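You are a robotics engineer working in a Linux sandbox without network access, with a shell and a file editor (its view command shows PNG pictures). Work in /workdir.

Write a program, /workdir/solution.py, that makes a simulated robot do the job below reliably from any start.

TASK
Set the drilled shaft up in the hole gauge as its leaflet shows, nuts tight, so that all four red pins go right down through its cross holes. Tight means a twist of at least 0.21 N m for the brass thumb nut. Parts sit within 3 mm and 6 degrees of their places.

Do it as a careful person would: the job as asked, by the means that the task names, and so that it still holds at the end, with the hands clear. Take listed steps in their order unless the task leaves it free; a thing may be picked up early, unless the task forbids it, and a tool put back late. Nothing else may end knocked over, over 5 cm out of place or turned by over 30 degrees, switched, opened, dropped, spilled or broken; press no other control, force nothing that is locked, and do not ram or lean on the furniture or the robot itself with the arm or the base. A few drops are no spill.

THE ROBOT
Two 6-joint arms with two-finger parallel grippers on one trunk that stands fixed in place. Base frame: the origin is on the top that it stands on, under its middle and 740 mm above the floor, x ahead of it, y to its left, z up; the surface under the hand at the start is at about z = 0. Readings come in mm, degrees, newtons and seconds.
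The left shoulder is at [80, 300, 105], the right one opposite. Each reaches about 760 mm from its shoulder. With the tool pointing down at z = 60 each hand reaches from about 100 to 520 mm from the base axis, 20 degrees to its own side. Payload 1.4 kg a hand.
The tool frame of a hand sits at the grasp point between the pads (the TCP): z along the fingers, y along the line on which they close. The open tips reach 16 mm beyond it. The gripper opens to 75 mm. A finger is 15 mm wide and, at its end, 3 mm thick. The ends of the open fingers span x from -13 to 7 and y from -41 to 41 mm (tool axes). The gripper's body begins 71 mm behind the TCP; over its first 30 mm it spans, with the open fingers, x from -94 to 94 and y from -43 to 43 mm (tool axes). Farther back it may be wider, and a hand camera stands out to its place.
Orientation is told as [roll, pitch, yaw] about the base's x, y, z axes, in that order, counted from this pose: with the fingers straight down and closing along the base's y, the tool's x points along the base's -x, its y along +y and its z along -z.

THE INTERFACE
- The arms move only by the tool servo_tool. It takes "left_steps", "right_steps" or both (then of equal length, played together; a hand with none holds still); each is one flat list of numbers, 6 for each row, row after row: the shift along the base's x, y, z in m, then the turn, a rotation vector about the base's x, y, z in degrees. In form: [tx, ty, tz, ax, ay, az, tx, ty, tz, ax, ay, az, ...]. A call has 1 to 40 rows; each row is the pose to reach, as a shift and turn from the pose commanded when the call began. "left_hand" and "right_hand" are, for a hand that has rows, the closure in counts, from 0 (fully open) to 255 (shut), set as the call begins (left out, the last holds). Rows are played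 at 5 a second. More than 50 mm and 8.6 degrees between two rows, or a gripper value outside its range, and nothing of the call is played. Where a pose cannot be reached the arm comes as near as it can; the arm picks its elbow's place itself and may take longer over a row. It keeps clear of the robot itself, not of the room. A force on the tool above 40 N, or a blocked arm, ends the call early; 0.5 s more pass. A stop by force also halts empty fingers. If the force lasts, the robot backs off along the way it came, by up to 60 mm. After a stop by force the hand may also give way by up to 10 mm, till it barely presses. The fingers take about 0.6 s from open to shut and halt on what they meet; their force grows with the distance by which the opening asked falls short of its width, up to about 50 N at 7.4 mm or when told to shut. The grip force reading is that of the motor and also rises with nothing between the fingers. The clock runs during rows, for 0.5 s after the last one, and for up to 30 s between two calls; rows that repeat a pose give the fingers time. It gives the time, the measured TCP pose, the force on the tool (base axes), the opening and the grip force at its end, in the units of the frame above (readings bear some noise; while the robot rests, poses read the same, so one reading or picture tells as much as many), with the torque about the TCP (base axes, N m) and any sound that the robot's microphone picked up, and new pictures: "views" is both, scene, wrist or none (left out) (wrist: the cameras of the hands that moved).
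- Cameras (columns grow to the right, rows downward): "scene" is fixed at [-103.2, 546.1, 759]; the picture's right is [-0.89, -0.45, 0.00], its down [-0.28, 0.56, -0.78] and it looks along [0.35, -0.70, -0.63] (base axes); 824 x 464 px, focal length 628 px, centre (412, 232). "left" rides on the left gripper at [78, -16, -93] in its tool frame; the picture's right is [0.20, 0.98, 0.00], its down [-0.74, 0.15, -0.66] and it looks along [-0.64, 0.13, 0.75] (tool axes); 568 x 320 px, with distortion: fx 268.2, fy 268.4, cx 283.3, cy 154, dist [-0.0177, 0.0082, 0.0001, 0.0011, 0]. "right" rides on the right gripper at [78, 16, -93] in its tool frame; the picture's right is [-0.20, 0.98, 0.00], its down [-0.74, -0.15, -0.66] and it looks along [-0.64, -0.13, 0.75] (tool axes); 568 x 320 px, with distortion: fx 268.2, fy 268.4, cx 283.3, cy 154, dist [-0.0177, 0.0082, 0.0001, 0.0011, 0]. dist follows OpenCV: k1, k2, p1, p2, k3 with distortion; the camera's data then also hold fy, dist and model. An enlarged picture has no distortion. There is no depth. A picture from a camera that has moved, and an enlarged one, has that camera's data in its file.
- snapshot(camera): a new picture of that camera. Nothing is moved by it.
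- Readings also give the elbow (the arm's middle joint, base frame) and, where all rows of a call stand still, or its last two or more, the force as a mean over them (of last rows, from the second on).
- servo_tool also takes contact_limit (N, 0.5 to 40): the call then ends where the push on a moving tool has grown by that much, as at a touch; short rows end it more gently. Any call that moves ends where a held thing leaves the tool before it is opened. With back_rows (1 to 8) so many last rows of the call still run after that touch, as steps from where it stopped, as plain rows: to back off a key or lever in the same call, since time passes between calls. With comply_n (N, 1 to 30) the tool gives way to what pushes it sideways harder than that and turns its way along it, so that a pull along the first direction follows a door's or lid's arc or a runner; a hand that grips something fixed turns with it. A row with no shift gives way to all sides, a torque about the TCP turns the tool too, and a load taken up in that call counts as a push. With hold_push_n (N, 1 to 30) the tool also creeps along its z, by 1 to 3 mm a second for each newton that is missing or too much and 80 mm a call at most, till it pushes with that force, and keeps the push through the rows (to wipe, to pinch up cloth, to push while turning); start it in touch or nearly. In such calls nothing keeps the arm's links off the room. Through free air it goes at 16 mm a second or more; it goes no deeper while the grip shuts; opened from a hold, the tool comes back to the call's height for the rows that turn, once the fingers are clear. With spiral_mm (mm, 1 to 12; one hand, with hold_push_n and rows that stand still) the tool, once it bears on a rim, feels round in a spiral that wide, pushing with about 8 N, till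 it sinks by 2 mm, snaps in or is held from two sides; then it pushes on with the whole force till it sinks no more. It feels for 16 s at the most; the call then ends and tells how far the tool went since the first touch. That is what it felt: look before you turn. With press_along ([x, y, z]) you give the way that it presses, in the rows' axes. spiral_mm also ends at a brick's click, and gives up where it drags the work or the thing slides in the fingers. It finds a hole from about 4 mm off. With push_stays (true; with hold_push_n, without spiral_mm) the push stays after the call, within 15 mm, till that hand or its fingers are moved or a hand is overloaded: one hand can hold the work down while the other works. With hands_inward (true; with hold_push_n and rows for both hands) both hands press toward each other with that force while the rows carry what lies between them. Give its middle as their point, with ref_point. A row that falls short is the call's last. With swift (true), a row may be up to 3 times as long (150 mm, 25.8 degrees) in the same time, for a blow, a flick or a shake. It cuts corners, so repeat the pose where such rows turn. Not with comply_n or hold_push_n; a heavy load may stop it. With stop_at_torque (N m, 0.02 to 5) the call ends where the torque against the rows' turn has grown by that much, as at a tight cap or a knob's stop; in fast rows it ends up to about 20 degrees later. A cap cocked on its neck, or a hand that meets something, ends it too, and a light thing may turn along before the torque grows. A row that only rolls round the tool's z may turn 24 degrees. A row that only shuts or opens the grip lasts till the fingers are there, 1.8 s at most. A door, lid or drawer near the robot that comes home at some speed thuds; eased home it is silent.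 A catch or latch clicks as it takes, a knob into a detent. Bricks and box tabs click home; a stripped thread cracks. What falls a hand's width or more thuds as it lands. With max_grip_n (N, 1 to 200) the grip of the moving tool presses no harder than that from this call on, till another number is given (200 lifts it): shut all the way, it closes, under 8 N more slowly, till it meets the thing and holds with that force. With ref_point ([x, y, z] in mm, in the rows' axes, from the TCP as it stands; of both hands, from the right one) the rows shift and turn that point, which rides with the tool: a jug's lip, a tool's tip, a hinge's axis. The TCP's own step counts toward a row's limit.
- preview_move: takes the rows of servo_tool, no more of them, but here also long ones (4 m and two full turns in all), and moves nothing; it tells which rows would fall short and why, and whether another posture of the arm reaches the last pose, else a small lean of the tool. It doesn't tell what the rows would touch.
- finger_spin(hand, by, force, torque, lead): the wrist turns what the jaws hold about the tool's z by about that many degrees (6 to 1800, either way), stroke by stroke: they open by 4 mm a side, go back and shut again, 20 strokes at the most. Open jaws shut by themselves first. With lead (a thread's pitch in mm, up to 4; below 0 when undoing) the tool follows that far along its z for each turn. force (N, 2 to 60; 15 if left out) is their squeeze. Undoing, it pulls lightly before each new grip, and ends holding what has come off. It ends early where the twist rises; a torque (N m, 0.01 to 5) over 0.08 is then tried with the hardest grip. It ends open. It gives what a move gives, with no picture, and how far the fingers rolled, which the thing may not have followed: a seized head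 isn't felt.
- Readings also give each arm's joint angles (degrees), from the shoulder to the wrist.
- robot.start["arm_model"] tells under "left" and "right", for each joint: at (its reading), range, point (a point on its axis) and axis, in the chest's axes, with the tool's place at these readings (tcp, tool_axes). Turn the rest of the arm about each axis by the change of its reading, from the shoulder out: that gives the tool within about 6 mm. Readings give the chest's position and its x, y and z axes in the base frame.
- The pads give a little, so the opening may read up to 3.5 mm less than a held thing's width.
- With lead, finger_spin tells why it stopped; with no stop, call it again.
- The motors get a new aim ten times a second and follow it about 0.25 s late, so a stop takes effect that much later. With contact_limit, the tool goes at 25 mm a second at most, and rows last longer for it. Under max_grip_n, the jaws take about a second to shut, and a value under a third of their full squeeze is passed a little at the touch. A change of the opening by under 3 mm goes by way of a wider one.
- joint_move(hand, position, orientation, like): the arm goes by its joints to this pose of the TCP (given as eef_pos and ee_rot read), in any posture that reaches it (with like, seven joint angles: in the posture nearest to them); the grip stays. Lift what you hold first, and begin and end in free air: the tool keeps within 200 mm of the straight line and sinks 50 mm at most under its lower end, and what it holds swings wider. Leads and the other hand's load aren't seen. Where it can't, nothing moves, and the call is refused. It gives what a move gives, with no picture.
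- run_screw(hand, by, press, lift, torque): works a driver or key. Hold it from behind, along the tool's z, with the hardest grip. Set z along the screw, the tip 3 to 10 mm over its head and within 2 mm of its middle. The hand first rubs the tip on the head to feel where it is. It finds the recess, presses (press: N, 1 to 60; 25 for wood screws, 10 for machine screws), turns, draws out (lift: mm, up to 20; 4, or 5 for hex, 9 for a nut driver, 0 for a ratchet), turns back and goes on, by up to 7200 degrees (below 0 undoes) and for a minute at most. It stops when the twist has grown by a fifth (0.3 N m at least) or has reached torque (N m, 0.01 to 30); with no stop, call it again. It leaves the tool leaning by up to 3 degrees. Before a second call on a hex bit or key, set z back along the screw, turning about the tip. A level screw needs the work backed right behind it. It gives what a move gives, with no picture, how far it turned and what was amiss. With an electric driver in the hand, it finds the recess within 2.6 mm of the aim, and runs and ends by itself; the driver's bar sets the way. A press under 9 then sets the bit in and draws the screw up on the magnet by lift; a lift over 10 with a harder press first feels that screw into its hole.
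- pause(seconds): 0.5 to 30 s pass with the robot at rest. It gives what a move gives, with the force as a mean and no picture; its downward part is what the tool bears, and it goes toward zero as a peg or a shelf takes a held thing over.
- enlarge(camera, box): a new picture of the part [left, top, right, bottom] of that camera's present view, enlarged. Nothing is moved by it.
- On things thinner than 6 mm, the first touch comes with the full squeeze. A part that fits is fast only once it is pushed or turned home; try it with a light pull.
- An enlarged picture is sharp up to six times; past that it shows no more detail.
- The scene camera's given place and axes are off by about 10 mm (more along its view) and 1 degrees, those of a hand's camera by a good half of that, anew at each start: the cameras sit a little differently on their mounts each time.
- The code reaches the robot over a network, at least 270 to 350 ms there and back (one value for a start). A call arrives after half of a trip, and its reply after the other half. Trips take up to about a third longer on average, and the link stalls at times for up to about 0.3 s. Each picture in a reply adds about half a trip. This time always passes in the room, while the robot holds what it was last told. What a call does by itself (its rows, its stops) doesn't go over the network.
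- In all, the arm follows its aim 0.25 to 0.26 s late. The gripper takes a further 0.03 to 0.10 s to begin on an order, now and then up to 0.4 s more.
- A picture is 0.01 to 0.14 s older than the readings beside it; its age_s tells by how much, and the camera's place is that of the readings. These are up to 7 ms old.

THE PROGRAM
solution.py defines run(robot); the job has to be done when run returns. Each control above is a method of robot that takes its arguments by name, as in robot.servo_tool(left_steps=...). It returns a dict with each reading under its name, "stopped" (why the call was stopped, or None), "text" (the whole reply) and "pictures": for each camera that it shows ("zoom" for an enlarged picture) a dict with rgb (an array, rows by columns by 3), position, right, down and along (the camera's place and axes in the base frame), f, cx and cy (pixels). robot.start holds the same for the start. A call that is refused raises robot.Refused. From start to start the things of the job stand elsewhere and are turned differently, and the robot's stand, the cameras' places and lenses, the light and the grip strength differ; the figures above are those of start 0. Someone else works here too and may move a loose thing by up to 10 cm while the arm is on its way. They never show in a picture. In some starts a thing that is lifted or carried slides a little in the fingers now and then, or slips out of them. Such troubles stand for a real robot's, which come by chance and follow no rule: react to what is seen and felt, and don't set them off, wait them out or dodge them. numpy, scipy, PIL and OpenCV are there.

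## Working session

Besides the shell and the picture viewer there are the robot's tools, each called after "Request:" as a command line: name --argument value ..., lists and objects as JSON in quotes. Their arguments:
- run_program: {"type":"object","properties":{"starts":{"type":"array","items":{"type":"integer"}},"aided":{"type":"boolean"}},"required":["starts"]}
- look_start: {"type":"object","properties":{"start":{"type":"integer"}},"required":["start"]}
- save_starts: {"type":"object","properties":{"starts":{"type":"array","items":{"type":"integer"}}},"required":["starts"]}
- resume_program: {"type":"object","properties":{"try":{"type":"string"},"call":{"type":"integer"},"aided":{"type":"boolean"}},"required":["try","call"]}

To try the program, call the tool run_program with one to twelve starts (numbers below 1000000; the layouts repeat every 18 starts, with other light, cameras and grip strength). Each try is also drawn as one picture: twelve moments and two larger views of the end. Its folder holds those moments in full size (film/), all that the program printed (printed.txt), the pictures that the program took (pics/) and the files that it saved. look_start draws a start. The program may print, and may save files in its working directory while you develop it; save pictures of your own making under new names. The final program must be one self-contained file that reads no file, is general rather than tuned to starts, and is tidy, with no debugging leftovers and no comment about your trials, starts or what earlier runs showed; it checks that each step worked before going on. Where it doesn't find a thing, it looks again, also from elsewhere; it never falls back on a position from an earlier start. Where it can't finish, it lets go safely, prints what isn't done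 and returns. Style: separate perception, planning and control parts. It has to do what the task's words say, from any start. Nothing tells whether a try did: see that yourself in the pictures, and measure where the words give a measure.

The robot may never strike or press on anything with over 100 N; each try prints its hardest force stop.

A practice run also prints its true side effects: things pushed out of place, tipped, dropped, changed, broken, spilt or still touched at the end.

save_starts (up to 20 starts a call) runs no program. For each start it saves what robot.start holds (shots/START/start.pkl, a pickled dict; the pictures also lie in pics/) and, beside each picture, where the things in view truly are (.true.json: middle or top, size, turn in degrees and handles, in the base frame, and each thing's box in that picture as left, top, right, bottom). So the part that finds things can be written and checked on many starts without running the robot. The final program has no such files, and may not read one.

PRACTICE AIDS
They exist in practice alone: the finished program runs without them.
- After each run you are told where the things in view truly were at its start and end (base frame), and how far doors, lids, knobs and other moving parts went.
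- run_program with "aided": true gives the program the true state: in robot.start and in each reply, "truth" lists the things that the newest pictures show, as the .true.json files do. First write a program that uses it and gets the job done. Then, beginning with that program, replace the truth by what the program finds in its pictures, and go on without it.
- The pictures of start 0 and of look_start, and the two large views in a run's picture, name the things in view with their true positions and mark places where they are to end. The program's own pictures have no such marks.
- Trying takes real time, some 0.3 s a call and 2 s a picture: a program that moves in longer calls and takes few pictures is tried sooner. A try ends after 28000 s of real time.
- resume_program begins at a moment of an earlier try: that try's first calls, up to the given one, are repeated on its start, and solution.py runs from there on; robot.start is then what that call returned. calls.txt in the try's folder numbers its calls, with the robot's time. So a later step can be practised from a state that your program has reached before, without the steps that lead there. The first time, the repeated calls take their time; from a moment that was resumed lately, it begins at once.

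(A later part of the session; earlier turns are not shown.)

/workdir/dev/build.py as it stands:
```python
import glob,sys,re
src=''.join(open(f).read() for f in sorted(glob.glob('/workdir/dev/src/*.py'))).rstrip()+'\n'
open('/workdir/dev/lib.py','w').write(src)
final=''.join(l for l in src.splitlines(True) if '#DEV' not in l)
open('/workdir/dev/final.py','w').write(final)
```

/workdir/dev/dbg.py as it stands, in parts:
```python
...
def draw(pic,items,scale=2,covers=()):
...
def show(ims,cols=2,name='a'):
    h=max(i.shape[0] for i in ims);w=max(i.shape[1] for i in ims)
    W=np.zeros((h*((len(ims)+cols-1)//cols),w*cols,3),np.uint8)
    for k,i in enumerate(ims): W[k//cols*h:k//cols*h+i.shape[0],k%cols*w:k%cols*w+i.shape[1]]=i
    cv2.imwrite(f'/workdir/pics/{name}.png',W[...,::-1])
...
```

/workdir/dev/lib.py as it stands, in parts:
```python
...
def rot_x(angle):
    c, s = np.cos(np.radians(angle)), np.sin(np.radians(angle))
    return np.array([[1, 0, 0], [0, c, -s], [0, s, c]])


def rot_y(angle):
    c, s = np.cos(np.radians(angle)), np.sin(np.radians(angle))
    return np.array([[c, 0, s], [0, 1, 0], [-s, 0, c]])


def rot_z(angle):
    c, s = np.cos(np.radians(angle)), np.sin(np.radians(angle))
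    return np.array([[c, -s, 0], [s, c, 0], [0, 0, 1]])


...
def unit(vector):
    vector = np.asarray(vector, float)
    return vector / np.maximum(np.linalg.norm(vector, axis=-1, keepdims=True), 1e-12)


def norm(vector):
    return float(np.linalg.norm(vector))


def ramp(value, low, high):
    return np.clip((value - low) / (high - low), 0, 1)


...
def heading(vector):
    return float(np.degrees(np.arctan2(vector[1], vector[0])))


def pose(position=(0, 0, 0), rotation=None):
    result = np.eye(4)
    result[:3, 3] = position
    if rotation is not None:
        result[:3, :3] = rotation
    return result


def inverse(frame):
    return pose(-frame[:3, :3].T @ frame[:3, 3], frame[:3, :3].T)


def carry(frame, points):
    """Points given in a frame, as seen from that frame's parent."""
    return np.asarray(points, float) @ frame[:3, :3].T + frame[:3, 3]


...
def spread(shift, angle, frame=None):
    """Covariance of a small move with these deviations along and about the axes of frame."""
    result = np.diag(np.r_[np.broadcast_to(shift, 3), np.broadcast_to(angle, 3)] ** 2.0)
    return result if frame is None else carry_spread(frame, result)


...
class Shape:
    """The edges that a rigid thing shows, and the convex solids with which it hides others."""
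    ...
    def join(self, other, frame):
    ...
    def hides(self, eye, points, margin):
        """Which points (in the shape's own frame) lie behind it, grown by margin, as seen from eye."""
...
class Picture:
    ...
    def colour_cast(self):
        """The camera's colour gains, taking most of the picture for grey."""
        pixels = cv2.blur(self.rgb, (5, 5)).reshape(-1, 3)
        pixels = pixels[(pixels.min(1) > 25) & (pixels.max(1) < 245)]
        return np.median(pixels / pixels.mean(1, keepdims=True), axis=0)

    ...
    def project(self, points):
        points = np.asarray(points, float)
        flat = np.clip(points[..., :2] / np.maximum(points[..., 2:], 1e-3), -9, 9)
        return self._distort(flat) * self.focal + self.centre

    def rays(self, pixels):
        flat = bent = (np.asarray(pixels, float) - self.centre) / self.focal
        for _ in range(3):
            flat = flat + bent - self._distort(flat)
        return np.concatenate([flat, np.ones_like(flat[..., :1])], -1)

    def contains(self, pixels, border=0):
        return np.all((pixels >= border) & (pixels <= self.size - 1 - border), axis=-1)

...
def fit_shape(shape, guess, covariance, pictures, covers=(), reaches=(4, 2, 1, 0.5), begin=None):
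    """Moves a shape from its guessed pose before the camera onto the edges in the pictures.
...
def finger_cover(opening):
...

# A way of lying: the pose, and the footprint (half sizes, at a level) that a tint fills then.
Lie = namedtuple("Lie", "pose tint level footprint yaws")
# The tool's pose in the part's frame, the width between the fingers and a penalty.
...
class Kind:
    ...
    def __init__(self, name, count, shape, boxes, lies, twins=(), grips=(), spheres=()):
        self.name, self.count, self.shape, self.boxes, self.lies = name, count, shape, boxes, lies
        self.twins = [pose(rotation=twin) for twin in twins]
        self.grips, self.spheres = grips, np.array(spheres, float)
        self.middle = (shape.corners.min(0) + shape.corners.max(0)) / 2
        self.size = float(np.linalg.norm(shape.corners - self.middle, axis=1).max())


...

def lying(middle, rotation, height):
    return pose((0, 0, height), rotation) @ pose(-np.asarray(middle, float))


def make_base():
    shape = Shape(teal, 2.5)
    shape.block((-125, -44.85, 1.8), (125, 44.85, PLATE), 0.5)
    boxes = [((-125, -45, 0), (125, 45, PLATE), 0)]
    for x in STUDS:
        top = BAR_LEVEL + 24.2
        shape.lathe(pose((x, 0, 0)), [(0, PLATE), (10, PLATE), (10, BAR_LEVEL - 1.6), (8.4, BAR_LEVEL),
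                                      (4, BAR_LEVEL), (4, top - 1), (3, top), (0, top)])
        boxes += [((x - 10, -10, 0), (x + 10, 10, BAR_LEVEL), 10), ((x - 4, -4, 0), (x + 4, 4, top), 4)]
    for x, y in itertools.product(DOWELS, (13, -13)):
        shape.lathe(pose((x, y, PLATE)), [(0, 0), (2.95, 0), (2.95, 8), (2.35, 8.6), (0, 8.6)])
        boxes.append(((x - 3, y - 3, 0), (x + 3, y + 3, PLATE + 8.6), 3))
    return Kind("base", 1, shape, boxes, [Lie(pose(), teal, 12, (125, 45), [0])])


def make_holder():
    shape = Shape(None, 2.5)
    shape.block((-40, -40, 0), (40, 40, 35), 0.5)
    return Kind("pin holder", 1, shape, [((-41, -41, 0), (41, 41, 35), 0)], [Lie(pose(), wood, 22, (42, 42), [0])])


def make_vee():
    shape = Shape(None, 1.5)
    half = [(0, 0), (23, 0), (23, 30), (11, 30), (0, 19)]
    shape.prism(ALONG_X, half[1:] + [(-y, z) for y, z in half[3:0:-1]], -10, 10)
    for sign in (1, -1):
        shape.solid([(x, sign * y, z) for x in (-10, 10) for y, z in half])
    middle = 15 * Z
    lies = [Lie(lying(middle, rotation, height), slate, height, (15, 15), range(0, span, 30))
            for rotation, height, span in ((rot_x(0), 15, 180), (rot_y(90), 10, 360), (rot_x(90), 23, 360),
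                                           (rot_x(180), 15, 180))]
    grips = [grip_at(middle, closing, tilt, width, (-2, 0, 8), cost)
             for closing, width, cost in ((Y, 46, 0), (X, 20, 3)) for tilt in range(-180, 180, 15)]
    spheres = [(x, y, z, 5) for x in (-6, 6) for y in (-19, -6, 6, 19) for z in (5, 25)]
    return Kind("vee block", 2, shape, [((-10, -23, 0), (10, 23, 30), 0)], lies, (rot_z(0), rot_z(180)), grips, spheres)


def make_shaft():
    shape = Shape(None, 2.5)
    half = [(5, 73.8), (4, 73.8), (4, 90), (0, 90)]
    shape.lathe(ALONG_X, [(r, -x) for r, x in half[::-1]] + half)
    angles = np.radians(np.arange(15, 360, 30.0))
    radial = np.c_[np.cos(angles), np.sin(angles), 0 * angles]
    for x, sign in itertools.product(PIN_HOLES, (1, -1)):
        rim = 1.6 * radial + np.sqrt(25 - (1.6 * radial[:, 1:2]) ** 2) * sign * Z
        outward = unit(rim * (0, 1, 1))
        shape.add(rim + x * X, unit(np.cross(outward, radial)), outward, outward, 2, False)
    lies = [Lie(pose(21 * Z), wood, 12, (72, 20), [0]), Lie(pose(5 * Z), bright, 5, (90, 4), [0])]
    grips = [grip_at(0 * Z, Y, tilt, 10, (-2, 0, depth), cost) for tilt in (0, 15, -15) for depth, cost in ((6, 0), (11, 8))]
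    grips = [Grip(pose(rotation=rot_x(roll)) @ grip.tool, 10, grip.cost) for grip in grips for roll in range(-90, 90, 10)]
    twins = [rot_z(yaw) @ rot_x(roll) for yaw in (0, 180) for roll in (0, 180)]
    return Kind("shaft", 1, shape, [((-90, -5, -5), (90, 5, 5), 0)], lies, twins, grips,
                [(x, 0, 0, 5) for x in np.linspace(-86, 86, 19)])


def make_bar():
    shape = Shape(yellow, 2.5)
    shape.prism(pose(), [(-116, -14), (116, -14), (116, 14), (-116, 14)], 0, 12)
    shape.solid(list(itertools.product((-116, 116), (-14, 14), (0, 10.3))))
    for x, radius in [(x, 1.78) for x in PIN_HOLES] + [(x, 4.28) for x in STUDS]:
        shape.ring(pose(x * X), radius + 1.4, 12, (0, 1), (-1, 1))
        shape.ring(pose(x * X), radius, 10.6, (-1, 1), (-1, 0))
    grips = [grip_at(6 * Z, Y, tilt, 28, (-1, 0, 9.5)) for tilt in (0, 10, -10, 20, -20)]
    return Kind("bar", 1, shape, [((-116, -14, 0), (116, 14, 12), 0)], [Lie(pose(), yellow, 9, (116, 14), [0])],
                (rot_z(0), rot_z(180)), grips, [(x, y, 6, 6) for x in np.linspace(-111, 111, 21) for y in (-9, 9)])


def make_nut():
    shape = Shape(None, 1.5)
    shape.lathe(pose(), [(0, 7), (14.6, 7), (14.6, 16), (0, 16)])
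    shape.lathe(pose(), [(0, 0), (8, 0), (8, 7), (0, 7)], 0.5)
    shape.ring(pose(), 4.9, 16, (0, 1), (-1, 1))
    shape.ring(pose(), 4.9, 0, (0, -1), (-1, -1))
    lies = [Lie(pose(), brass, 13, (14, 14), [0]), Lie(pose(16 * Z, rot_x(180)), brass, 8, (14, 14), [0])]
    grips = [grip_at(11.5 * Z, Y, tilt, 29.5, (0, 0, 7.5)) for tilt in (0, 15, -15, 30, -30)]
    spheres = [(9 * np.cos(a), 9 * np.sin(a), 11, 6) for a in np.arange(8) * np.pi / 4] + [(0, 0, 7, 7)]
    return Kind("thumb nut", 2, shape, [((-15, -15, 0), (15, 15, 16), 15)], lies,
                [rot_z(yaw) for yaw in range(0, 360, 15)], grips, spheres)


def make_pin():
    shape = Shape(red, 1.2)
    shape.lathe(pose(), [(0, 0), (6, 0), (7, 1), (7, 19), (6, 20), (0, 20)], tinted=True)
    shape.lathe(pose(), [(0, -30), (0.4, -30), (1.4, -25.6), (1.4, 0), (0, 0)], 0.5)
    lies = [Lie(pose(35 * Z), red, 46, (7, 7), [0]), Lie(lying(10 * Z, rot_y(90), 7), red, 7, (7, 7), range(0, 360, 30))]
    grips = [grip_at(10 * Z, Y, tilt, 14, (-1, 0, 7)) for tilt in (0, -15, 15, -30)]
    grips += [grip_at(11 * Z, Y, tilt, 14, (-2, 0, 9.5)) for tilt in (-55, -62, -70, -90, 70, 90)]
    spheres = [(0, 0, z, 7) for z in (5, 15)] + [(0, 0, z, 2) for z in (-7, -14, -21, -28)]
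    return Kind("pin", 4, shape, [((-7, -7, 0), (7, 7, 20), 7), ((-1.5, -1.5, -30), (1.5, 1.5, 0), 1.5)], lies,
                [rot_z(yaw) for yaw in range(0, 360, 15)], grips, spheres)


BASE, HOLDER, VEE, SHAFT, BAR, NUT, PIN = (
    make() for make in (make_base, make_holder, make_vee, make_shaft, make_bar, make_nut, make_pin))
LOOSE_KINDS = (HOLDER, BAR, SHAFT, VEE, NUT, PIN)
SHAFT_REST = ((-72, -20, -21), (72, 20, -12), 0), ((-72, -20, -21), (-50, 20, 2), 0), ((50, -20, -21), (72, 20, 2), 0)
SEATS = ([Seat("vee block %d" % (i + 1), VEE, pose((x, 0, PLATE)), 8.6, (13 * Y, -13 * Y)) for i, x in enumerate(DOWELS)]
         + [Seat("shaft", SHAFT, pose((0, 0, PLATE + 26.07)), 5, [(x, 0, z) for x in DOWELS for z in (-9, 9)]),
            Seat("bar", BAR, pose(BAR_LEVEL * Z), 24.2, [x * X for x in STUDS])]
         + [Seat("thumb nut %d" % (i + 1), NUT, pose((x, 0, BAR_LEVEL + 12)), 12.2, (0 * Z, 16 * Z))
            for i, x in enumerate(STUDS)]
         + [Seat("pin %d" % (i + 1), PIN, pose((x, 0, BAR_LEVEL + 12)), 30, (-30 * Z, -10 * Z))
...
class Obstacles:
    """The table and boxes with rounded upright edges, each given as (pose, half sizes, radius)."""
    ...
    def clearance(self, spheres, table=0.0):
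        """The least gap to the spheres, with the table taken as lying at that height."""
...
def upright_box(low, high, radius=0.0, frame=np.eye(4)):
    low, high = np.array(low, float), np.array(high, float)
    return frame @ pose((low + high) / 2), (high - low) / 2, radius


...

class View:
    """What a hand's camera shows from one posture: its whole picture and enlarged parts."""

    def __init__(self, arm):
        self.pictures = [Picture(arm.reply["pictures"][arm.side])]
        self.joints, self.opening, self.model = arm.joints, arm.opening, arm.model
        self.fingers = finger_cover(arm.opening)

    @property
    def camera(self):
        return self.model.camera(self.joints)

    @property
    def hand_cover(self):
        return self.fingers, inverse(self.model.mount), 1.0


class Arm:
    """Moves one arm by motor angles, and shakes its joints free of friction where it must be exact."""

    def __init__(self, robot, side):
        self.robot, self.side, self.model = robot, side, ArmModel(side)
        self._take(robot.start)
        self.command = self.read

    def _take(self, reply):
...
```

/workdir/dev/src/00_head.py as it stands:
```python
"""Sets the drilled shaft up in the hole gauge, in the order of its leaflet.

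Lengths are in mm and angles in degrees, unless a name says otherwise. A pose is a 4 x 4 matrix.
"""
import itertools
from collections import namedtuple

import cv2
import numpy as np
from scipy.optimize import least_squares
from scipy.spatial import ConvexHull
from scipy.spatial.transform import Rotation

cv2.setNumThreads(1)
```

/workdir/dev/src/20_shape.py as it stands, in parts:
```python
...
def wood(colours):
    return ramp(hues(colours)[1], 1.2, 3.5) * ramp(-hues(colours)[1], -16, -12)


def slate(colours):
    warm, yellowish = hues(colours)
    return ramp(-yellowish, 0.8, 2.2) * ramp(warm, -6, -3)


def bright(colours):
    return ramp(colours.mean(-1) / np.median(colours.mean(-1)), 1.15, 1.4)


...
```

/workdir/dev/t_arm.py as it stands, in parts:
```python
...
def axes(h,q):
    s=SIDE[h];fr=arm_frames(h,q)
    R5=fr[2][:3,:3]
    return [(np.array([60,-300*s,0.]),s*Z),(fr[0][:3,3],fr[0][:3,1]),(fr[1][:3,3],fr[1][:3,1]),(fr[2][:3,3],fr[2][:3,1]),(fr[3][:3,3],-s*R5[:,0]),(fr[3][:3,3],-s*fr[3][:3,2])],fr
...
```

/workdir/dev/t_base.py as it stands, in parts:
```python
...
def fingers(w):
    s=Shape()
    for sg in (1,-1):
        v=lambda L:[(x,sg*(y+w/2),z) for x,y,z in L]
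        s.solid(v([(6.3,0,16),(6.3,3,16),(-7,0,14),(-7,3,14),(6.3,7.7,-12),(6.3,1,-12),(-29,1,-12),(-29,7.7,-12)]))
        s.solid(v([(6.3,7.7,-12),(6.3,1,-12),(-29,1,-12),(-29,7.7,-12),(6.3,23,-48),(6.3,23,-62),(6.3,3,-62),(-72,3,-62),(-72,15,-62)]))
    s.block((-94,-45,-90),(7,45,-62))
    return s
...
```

```bash
cd /workdir/dev; python3 - <<'E'
p='src/30_parts.py';s=open(p).read()
s=s.replace('''# A way of lying: the pose, and the footprint (half sizes, at a level) that a tint fills then.
Lie = namedtuple("Lie", "pose tint level footprint yaws")''','''# A way of lying: the footprint (half sizes, at a level) that a tint then fills, and poses that share it.
Lie = namedtuple("Lie", "tint level footprint poses")''')
s=s.replace('''def lying(middle, rotation, height):
    return pose((0, 0, height), rotation) @ pose(-np.asarray(middle, float))''','''def lying(middle, rotation, height, span):
    """Poses with the point middle at a height, turned about the upright through a span of angles."""
    return [pose(height * Z, rot_z(yaw) @ rotation) @ pose(-middle) for yaw in range(0, span, 30)]''')
s=s.replace("Lie(pose(), teal, 12, (125, 45), [0])","Lie(teal, 12, (125, 45), [pose()])")
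s=s.replace("Lie(pose(), wood, 22, (42, 42), [0])","Lie(wood, 22, (42, 42), [pose()])")
s=s.replace("Lie(lying(middle, rotation, height), slate, height, (15, 15), range(0, span, 30))","Lie(slate, height, (17, 17), lying(middle, rotation, height, span))")
s=s.replace("lies = [Lie(pose(21 * Z), wood, 12, (72, 20), [0]), Lie(pose(5 * Z), bright, 5, (90, 4), [0])]",'''lies = [Lie(wood, 10, (72, 20), [pose((0, y, 21)) for y in (0, 5, -5)]),
            Lie(bright, 5, (90, 4), [pose(5 * Z, rot_x(roll)) for roll in range(0, 180, 30)])]''')
s=s.replace("Lie(pose(), yellow, 9, (116, 14), [0])","Lie(yellow, 9, (116, 14), [pose()])")
s=s.replace("lies = [Lie(pose(), brass, 13, (14, 14), [0]), Lie(pose(16 * Z, rot_x(180)), brass, 8, (14, 14), [0])]","lies = [Lie(brass, 13, (14, 14), [pose(), pose(16 * Z, rot_x(180))])]")
s=s.replace("lies = [Lie(pose(35 * Z), red, 46, (7, 7), [0]), Lie(lying(10 * Z, rot_y(90), 7), red, 7, (7, 7), range(0, 360, 30))]","lies = [Lie(red, 45, (8, 8), [pose(35 * Z)]), Lie(red, 7, (8, 8), lying(10 * Z, rot_y(90), 7, 360))]")
open(p,'w').write(s)

p='src/60_control.py';s=open(p).read()
i=s.index('class View:');j=s.index('class Arm:')
s=s[:i]+s[j:]
open(p,'w').write(s)
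E
cat > src/40_bench.py <<'E'


# ======================================================================================
# Perception: finding things and keeping track of them
# ======================================================================================

CELL = 2.5          # of the maps on which footprints are sought
FOUND = 0.6         # least share of a shape's edges that a picture must bear out


class View:
    """What a hand's camera shows from one posture: its whole picture and enlarged parts."""

    def __init__(self, picture, model, joints, opening):
        self.pictures, self.model, self.joints = [picture], model, joints
        self.fingers, self._free = finger_cover(opening), None

    @property
    def camera(self):
        return self.model.camera(self.joints)

    def shows(self, points):
        """The pixels of points in the room, and whether the hand leaves them in sight."""
        whole = self.pictures[0]
        if self._free is None:
            columns, rows = np.meshgrid(*(np.arange(2, size, 4) for size in whole.size))
            ends = carry(self.model.mount, 300 * whole.rays(np.c_[columns.ravel(), rows.ravel()]))
            self._free = ~self.fingers.hides(self.model.mount[:3, 3], ends, 1.5).reshape(rows.shape)
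        points = carry(inverse(self.camera), points)
        pixels = whole.project(points)
        cells = np.clip(pixels / 4, 0, np.array(self._free.shape[::-1]) - 1).astype(int)
        return pixels, whole.contains(pixels, 2) & (points[..., 2] > 30) & self._free[cells[..., 1], cells[..., 0]]

    def fit(self, shape, guess, covariance, covers=(), reaches=(4, 2, 1, 0.5), begin=None):
        """As fit_shape, with all poses in the room; covers lists (shape, pose)."""
        camera = self.camera
        back = inverse(camera)
        covers = [(self.fingers, inverse(self.model.mount), 1.0)] + [(c, back @ place, -0.4) for c, place in covers]
        fit = fit_shape(shape, back @ guess, covariance, self.pictures, covers, reaches,
                        None if begin is None else back @ begin)
        fit.pose = camera @ fit.pose
        return fit


def level_spread(place, shift, height, tilt, yaw):
    """Covariance of a thing's pose from its deviations along and about the room's axes."""
    return spread((shift, shift, height), (tilt, tilt, yaw), pose(rotation=place[:3, :3].T))


def footprint_masks(footprint, yaw):
    """The inside of a footprint, and a band around it."""
    length, width = footprint
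    reach = int((np.hypot(length, width) + 18) / CELL)
    x, y = np.tensordot(rot_z(-yaw)[:2, :2], CELL * np.mgrid[-reach:reach + 1, -reach:reach + 1], 1)
    gap = np.hypot(x, y) - length if length < 20 else np.maximum(np.abs(x) - length, np.abs(y) - width)
    masks = gap < -1, (gap > 2) & (gap < 9 + min(width, 20) / 3)
    return [(mask / mask.sum()).astype(np.float32) for mask in masks]


def footprints(view, lie, area, most):
    """Where in an area (low and high corner) a lie's tint fills its footprint: (merit, frame), best first."""
    (length, width), (low, high) = lie.footprint, np.asarray(area, float)
    grid = np.mgrid[low[0] - length:high[0] + length:CELL, low[1] - length:high[1] + length:CELL].transpose(1, 2, 0)
    pixels, shown = view.shows(np.dstack([grid, np.full(grid.shape[:2], lie.level)]))
    if not shown.any():
        return []
    tint = lie.tint(cv2.blur(view.pictures[0].rgb, (3, 3))).astype(np.float32)
    tint = cv2.remap(tint, pixels.astype(np.float32), None, cv2.INTER_LINEAR)
    maps = np.dstack([tint * shown, shown]).astype(np.float32)
    yaws = [0] if length < 20 else np.arange(0, 90 if length == width else 180, np.clip(40 * width / length, 3, 10))
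    merits = []
    for yaw in yaws:
        inside, around = (cv2.filter2D(maps, -1, mask, borderType=cv2.BORDER_CONSTANT)
                          for mask in footprint_masks(lie.footprint, yaw))
        merits.append((inside[..., 0] / (inside[..., 1] + 0.05) - around[..., 0] / (around[..., 1] + 0.05))
                      * ramp(inside[..., 1], 0.15, 0.7))
    merit = np.max(merits, axis=0) * np.all((grid >= low) & (grid <= high), axis=2)
    found = []
    while len(found) < most and merit.max() > 0.25:
        cell = np.unravel_index(merit.argmax(), merit.shape)
        frame = pose((*grid[cell], 0), rot_z(yaws[int(np.argmax([m[cell] for m in merits]))]))
        found.append((float(merit[cell]), frame))
        x, y = np.moveaxis((grid - grid[cell]) @ frame[:2, :2], -1, 0)
        merit[(np.abs(x) < length + 5) & (np.abs(y) < width + 5)] = 0
    return found


class Thing:
    """A thing with its pose; distance tells from how far it was last measured."""

    def __init__(self, kind, place, distance=np.inf):
        self.kind, self.pose, self.distance = kind, place, distance

    @property
    def middle(self):
        return carry(self.pose, self.kind.middle)

    @property
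    def boxes(self):
        return [upright_box(*box, self.pose) for box in self.kind.boxes]


def find_base(view, area):
    """The best fit of the gauge's base in a view, or None."""
    fits = [view.fit(BASE.shape, frame, level_spread(frame, 15, 15, 5, 5), (), (20, 10, 5, 2.5, 1.5))
            for _, frame in footprints(view, BASE.lies[0], area, 2)]
    return max((fit for fit in fits if fit.score > FOUND and fit.seen > 0.5), key=lambda fit: fit.support, default=None)


class Bench:
    """What is known of the gauge, of the parts that sit in it and of those that lie around."""

    def __init__(self, frame):
        self.frame = frame
        self.loose, self.seated, self.rests, self.hints = [], {}, [], []
        self.held = None
        self.gauge = BASE.shape
        y = frame[1, 3]
        self.area = np.array([(40, y - 450), (frame[0, 3] + 185, y + 300)])

    @property
    def things(self):
        return [Thing(BASE, self.frame)] + self.loose + list(self.seated.values())

    def missing(self, kind):
        return kind.count - sum(thing.kind is kind for thing in self.things + [self.held] if thing)

    def mark(self, seat, thing):
        """Notes what sits in a seat (None: nothing), so that it helps to fix the gauge in pictures."""
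        self.seated = {name: old for name, old in self.seated.items() if name != seat.name}
        if thing:
            self.seated[seat.name] = thing
        self.gauge = Shape()
        self.gauge.join(BASE.shape, pose())
        for filled in SEATS:
            if filled.name in self.seated:
                self.gauge.join(filled.kind.shape, filled.pose)

    def covers(self, view, target, size, without=None):
        """The known things that may stand between the camera and a ball around a point."""
        eye = view.camera[:3, 3]

        def near(thing):
            share = np.clip((thing.middle - eye) @ (target - eye) / norm(target - eye) ** 2, 0, 1)
            return norm(eye + share * (target - eye) - thing.middle) < thing.kind.size + size

        return [(thing.kind.shape, thing.pose) for thing in self.things if thing is not without and near(thing)]

    def measure(self, view, thing, covariance, reaches, begin=None):
        covers = self.covers(view, thing.middle, thing.kind.size, thing)
        return view.fit(thing.kind.shape, thing.pose, covariance, covers, reaches, begin)

    def confirm(self, view, thing):
        """Measures a loose thing anew; gives whether it is there, or None if the view cannot tell."""
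        distance = norm(thing.middle - view.camera[:3, 3])
        if distance > 420 or not view.shows(thing.middle)[1]:
            return None
        covariance = level_spread(thing.pose, 4, 1.5, 2, 8)
        if thing.kind is SHAFT:
            covariance[3, 3] = 15 ** 2
        fit = self.measure(view, thing, covariance, (5, 3, 1.5, 0.8))
        if fit.seen > 0.5 and fit.score > FOUND:
            if distance < thing.distance + 20:
                thing.pose, thing.distance = fit.pose, distance
            return True
        return False if fit.seen > 0.7 and fit.score < 0.4 else None

    def taken(self, point):
        """Whether a point lies in or close to a known thing."""
        boxes = [box for thing in self.things if thing.kind is not HOLDER for box in thing.boxes]
        return Obstacles(boxes + self.rests).clearance(np.r_[point, 0][None], -99) < 3

    def discover(self, view, kind, area):
        """Adds the things of a kind that a view shows well, and notes where it hints at others."""
        fits = []
        for lie in kind.lies:
            for merit, frame in footprints(view, lie, area, kind.count + 2):
                middle = frame[:3, 3] + lie.level * Z
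                if norm(middle - view.camera[:3, 3]) > 480 or self.taken(middle):
                    continue
                fit = max((self.measure(view, Thing(kind, frame @ place), level_spread(frame @ place, 5, 2, 1.5, 10),
                                        (7, 4, 2, 1)) for place in lie.poses), key=lambda fit: fit.support)
                good = fit.score > FOUND and fit.seen > (0.45 if kind is PIN else 0.7)
                trace('cand', kind.name, round(merit, 2), middle, fit, good)  #DEV
                if good:
                    fits.append(fit)
                else:
                    self.hints.append((merit, kind, middle))
            if len(fits) >= self.missing(kind) and min(fit.score for fit in fits) > 0.85:
                break
        eye, sights = view.camera[:3, 3], []
        for fit in sorted(fits, key=lambda fit: -fit.score)[:]:
            thing = Thing(kind, fit.pose, norm(fit.pose[:3, 3] - eye))
            sight = unit(carry(fit.pose, kind.heart) - eye)
            if self.missing(kind) and all(norm(sight - other) * thing.distance > 9 for other in sights):
                sights.append(sight)
                self.loose.append(thing)
                if kind is SHAFT and thing.pose[2, 3] > 14 and not self.rests:
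                    level = pose((*thing.pose[:2, 3], 21), rot_z(heading(thing.pose[:3, 0])))
                    self.rests = [upright_box(*box, level) for box in SHAFT_REST]

    def review(self, view, area=None):
        """Checks the loose things in a view and looks in it for those that are missing."""
        self.loose = [thing for thing in self.loose if self.confirm(view, thing) is not False]
        for kind in LOOSE_KINDS:
            if self.missing(kind):
                self.discover(view, kind, self.area if area is None else area)
E
cat >> src/00_head.py <<'E'
TRACE = []  #DEV
def trace(*a):  #DEV
    for f in TRACE: f(*a)  #DEV
E
sed -i 's/        self.size = float(np.linalg.norm(shape.corners - self.middle, axis=1).max())/&\n        self.heart = carry(inverse(lies[0].poses[0]), lies[0].level * Z)/' src/30_parts.py
cat > t_det.py <<'E'
from dbg import *
import lib,truth,time,sys
NM={'vee block':VEE,'drilled shaft':SHAFT,'gauge bar':BAR,'brass thumb nut':NUT,'check pin':PIN,'pin holder':HOLDER}
def views(f):
    log,models,G=pickle.load(open(f'../runs/{f}/log.pkl','rb'));cast={};V=[]
    for e in log:
        for p in e['pics']: p.rgb=p.rgb.astype(np.float32)
        c=cast.setdefault(e['side'],e['pics'][0].colour_cast())
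        for p in e['pics']: p.rgb=np.minimum(p.rgb/c,255/c.max()).astype(np.float32)
        v=View(e['pics'][0],models[e['side']],e['joints'],e['opening']);V.append(v)
    return V,G
if __name__=='__main__':
  for f in sys.argv[1:]:
    s=int(f.split('start')[1]);V,G=views(f);T=[(NM[t['name']],np.array(t['centre'])) for t in truth.things(s) if t['name'] in NM]
    st={};bad=[];t0=time.time()
    for i,v in enumerate(V[:13]+[v for v in V if v.model.side=='left'][:13]):
        b=Bench(G);b.review(v)
        for t in b.loose:
            d=min([(norm(c-t.middle)) for k,c in T if k is t.kind]+[999]);f_=b.measure(v,t,spread(1,1),(1,))
            st.setdefault(t.kind.name,[]).append('%.0f/%.2f'%(d,f_.score))
        bad.append(draw(v.pictures[0],[(t.kind.shape,inverse(v.camera)@t.pose) for t in b.loose],1))
    print(f,'%.1fs'%(time.time()-t0))
    for k,x in st.items(): print('  ',k,' '.join(x))
    show(bad[-20:],4,'d%d'%s)
E
python3 build.py; python3 t_det.py 008_start3 009_start8 & python3 t_det.py 009_start12 009_start14; wait
```

```text
008_start3 92.8s
   shaft 37/0.76 44/0.88 54/0.74 78/0.63 42/0.90 20/0.61 15/0.61 490/0.61 20/0.98 38/0.84 238/0.96 65/0.79 57/0.84 22/0.92 3/0.95
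   pin 4/0.89 3/0.86 38/0.69 29/0.62 4/0.94 9/0.97 2/0.91 12/0.63 36/0.62 4/0.95 4/0.90 2/0.74 2/0.94 3/0.90 4/0.87 2/0.90 2/0.78 3/0.89 6/0.84 43/0.60 38/0.67 1/0.88 6/0.83 2/0.79 2/0.86 2/0.94 2/0.91 1/0.80 1/0.89 1/0.90 1/0.92 2/0.90 1/0.87 1/0.77 3/0.91 3/0.84 3/0.81 2/0.77 2/0.95 2/0.93 1/0.92 3/0.81
   thumb nut 3/0.70 3/0.98 402/0.61 515/0.61 3/0.96 6/0.98 4/0.99 2/0.71 293/0.74 21/0.66 3/0.94 4/0.93 2/0.97 2/0.97 299/0.76
   vee block 1/0.77 13/0.73 16/0.66 14/0.64 11/0.70 9/0.56 2/0.84 21/0.70 12/0.83 8/0.59
   bar 5/0.89 2/0.92 6/0.81 10/0.87 1/0.92
   pin holder 2/0.99
009_start8 40.2s
   bar 5/0.90 2/0.95 11/0.76 4/0.96 3/0.94 3/0.95 3/0.97 5/0.66
   vee block 12/0.66 2/0.97 2/0.90 4/0.93 4/0.94
   thumb nut 4/0.94 3/0.84 340/0.61 1/0.95 1/0.95 2/0.84 13/0.59 11/0.83 3/0.84 4/0.79 4/0.72
   shaft 31/0.72 11/0.68 9/0.69
   pin 64/0.80
009_start12 83.7s
   pin holder 25/0.65 27/0.61 3/1.00 2/1.00
   thumb nut 1/0.96 1/0.92 6/0.74 8/0.73 6/0.76 356/0.64 238/0.64 2/0.96 3/0.99 2/0.97 3/0.94 4/0.90 16/0.85 15/0.75 3/0.96 2/0.97 2/0.97 181/0.61 3/0.99 169/0.69 4/0.99 6/0.97 5/0.96 4/0.96 3/0.94 269/0.62
   pin 7/0.98 15/0.62 4/0.71 23/0.74 3/0.95 6/0.91 3/0.91 3/0.80 5/0.93 17/0.61 2/0.88 1/0.84 1/0.95 2/0.97 1/0.95 9/0.62 1/0.98 2/0.81 1/0.93 2/0.84 43/0.76 4/0.97 4/0.97 5/0.88 4/0.86 1/0.94 1/0.93 2/0.92 2/0.96 1/0.94 1/0.92 2/0.89
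   bar 2/0.97 2/0.96 3/0.96 1/0.92 4/0.94 3/0.98 2/0.96 2/0.96 3/0.96 3/0.88 3/0.97
   shaft 13/0.68 4/0.77 15/0.65 2/0.86 248/0.77 1/0.89 20/0.78 167/0.68 6/0.87 207/0.62 75/0.66 2/0.87
   vee block 10/0.64 3/0.86 11/0.85 12/0.65 11/0.66 16/0.56 3/0.91 2/0.86 2/0.95 3/0.98 23/0.64 2/0.98 3/0.92 11/0.74 2/0.96 12/0.72 3/0.95 20/0.61
009_start14 90.2s
   shaft 14/0.61 12/0.66 56/0.71 4/0.77 19/0.82 8/0.85 26/0.67 20/0.81
   thumb nut 2/0.82 2/0.96 7/0.66 4/0.81 5/0.86 4/0.75 1/0.77 4/0.84 362/0.64 11/0.66 4/0.91 26/0.64 15/0.64 2/0.90 73/0.66 16/0.62 2/0.92
   pin 3/0.83 8/0.63 6/0.81 3/0.71 48/0.68 3/0.82 4/0.79 1/0.87 1/0.78 3/0.73 2/0.78 2/0.73 6/0.84 5/0.61 4/0.90 3/0.88 2/0.82 2/0.81 4/0.90 6/0.88 5/0.84 6/0.78 3/0.93 3/0.93 5/0.95 3/0.93 5/0.93 4/0.88
   bar 2/0.92 6/0.95 6/0.75 2/0.91 5/0.95 24/0.73 6/0.97 4/0.96 7/0.86 5/0.89 4/0.95
   vee block 4/0.97 2/0.94 12/0.90 4/0.93 13/0.63 344/0.62 14/0.67 6/0.63 2/0.98 4/0.94 4/0.98
   pin holder 999/0.87 999/1.00
```

```bash
cd /workdir/dev; cat > t_show.py <<'E'
from t_det import *
ims=[]
for f in ('008_start11','008_start3'):
    log,models,G=pickle.load(open(f'../runs/{f}/log.pkl','rb'))
    L=[e for e in log if isinstance(e['what'],dict) and e['what']['name']=='drilled shaft']
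    for e in L[1:4]:
        p=e['pics'][0];p.rgb=p.rgb.astype(np.float32);c=p.colour_cast();r=np.minimum(p.rgb/c,255/c.max())
        ims+=[r.astype(np.uint8),np.dstack([wood(cv2.blur(r,(3,3))),bright(r),slate(cv2.blur(r,(3,3)))])*255]
show(ims[:4]+ims[6:10],2)
E
python3 t_show.py
```

```text
(no output)
```

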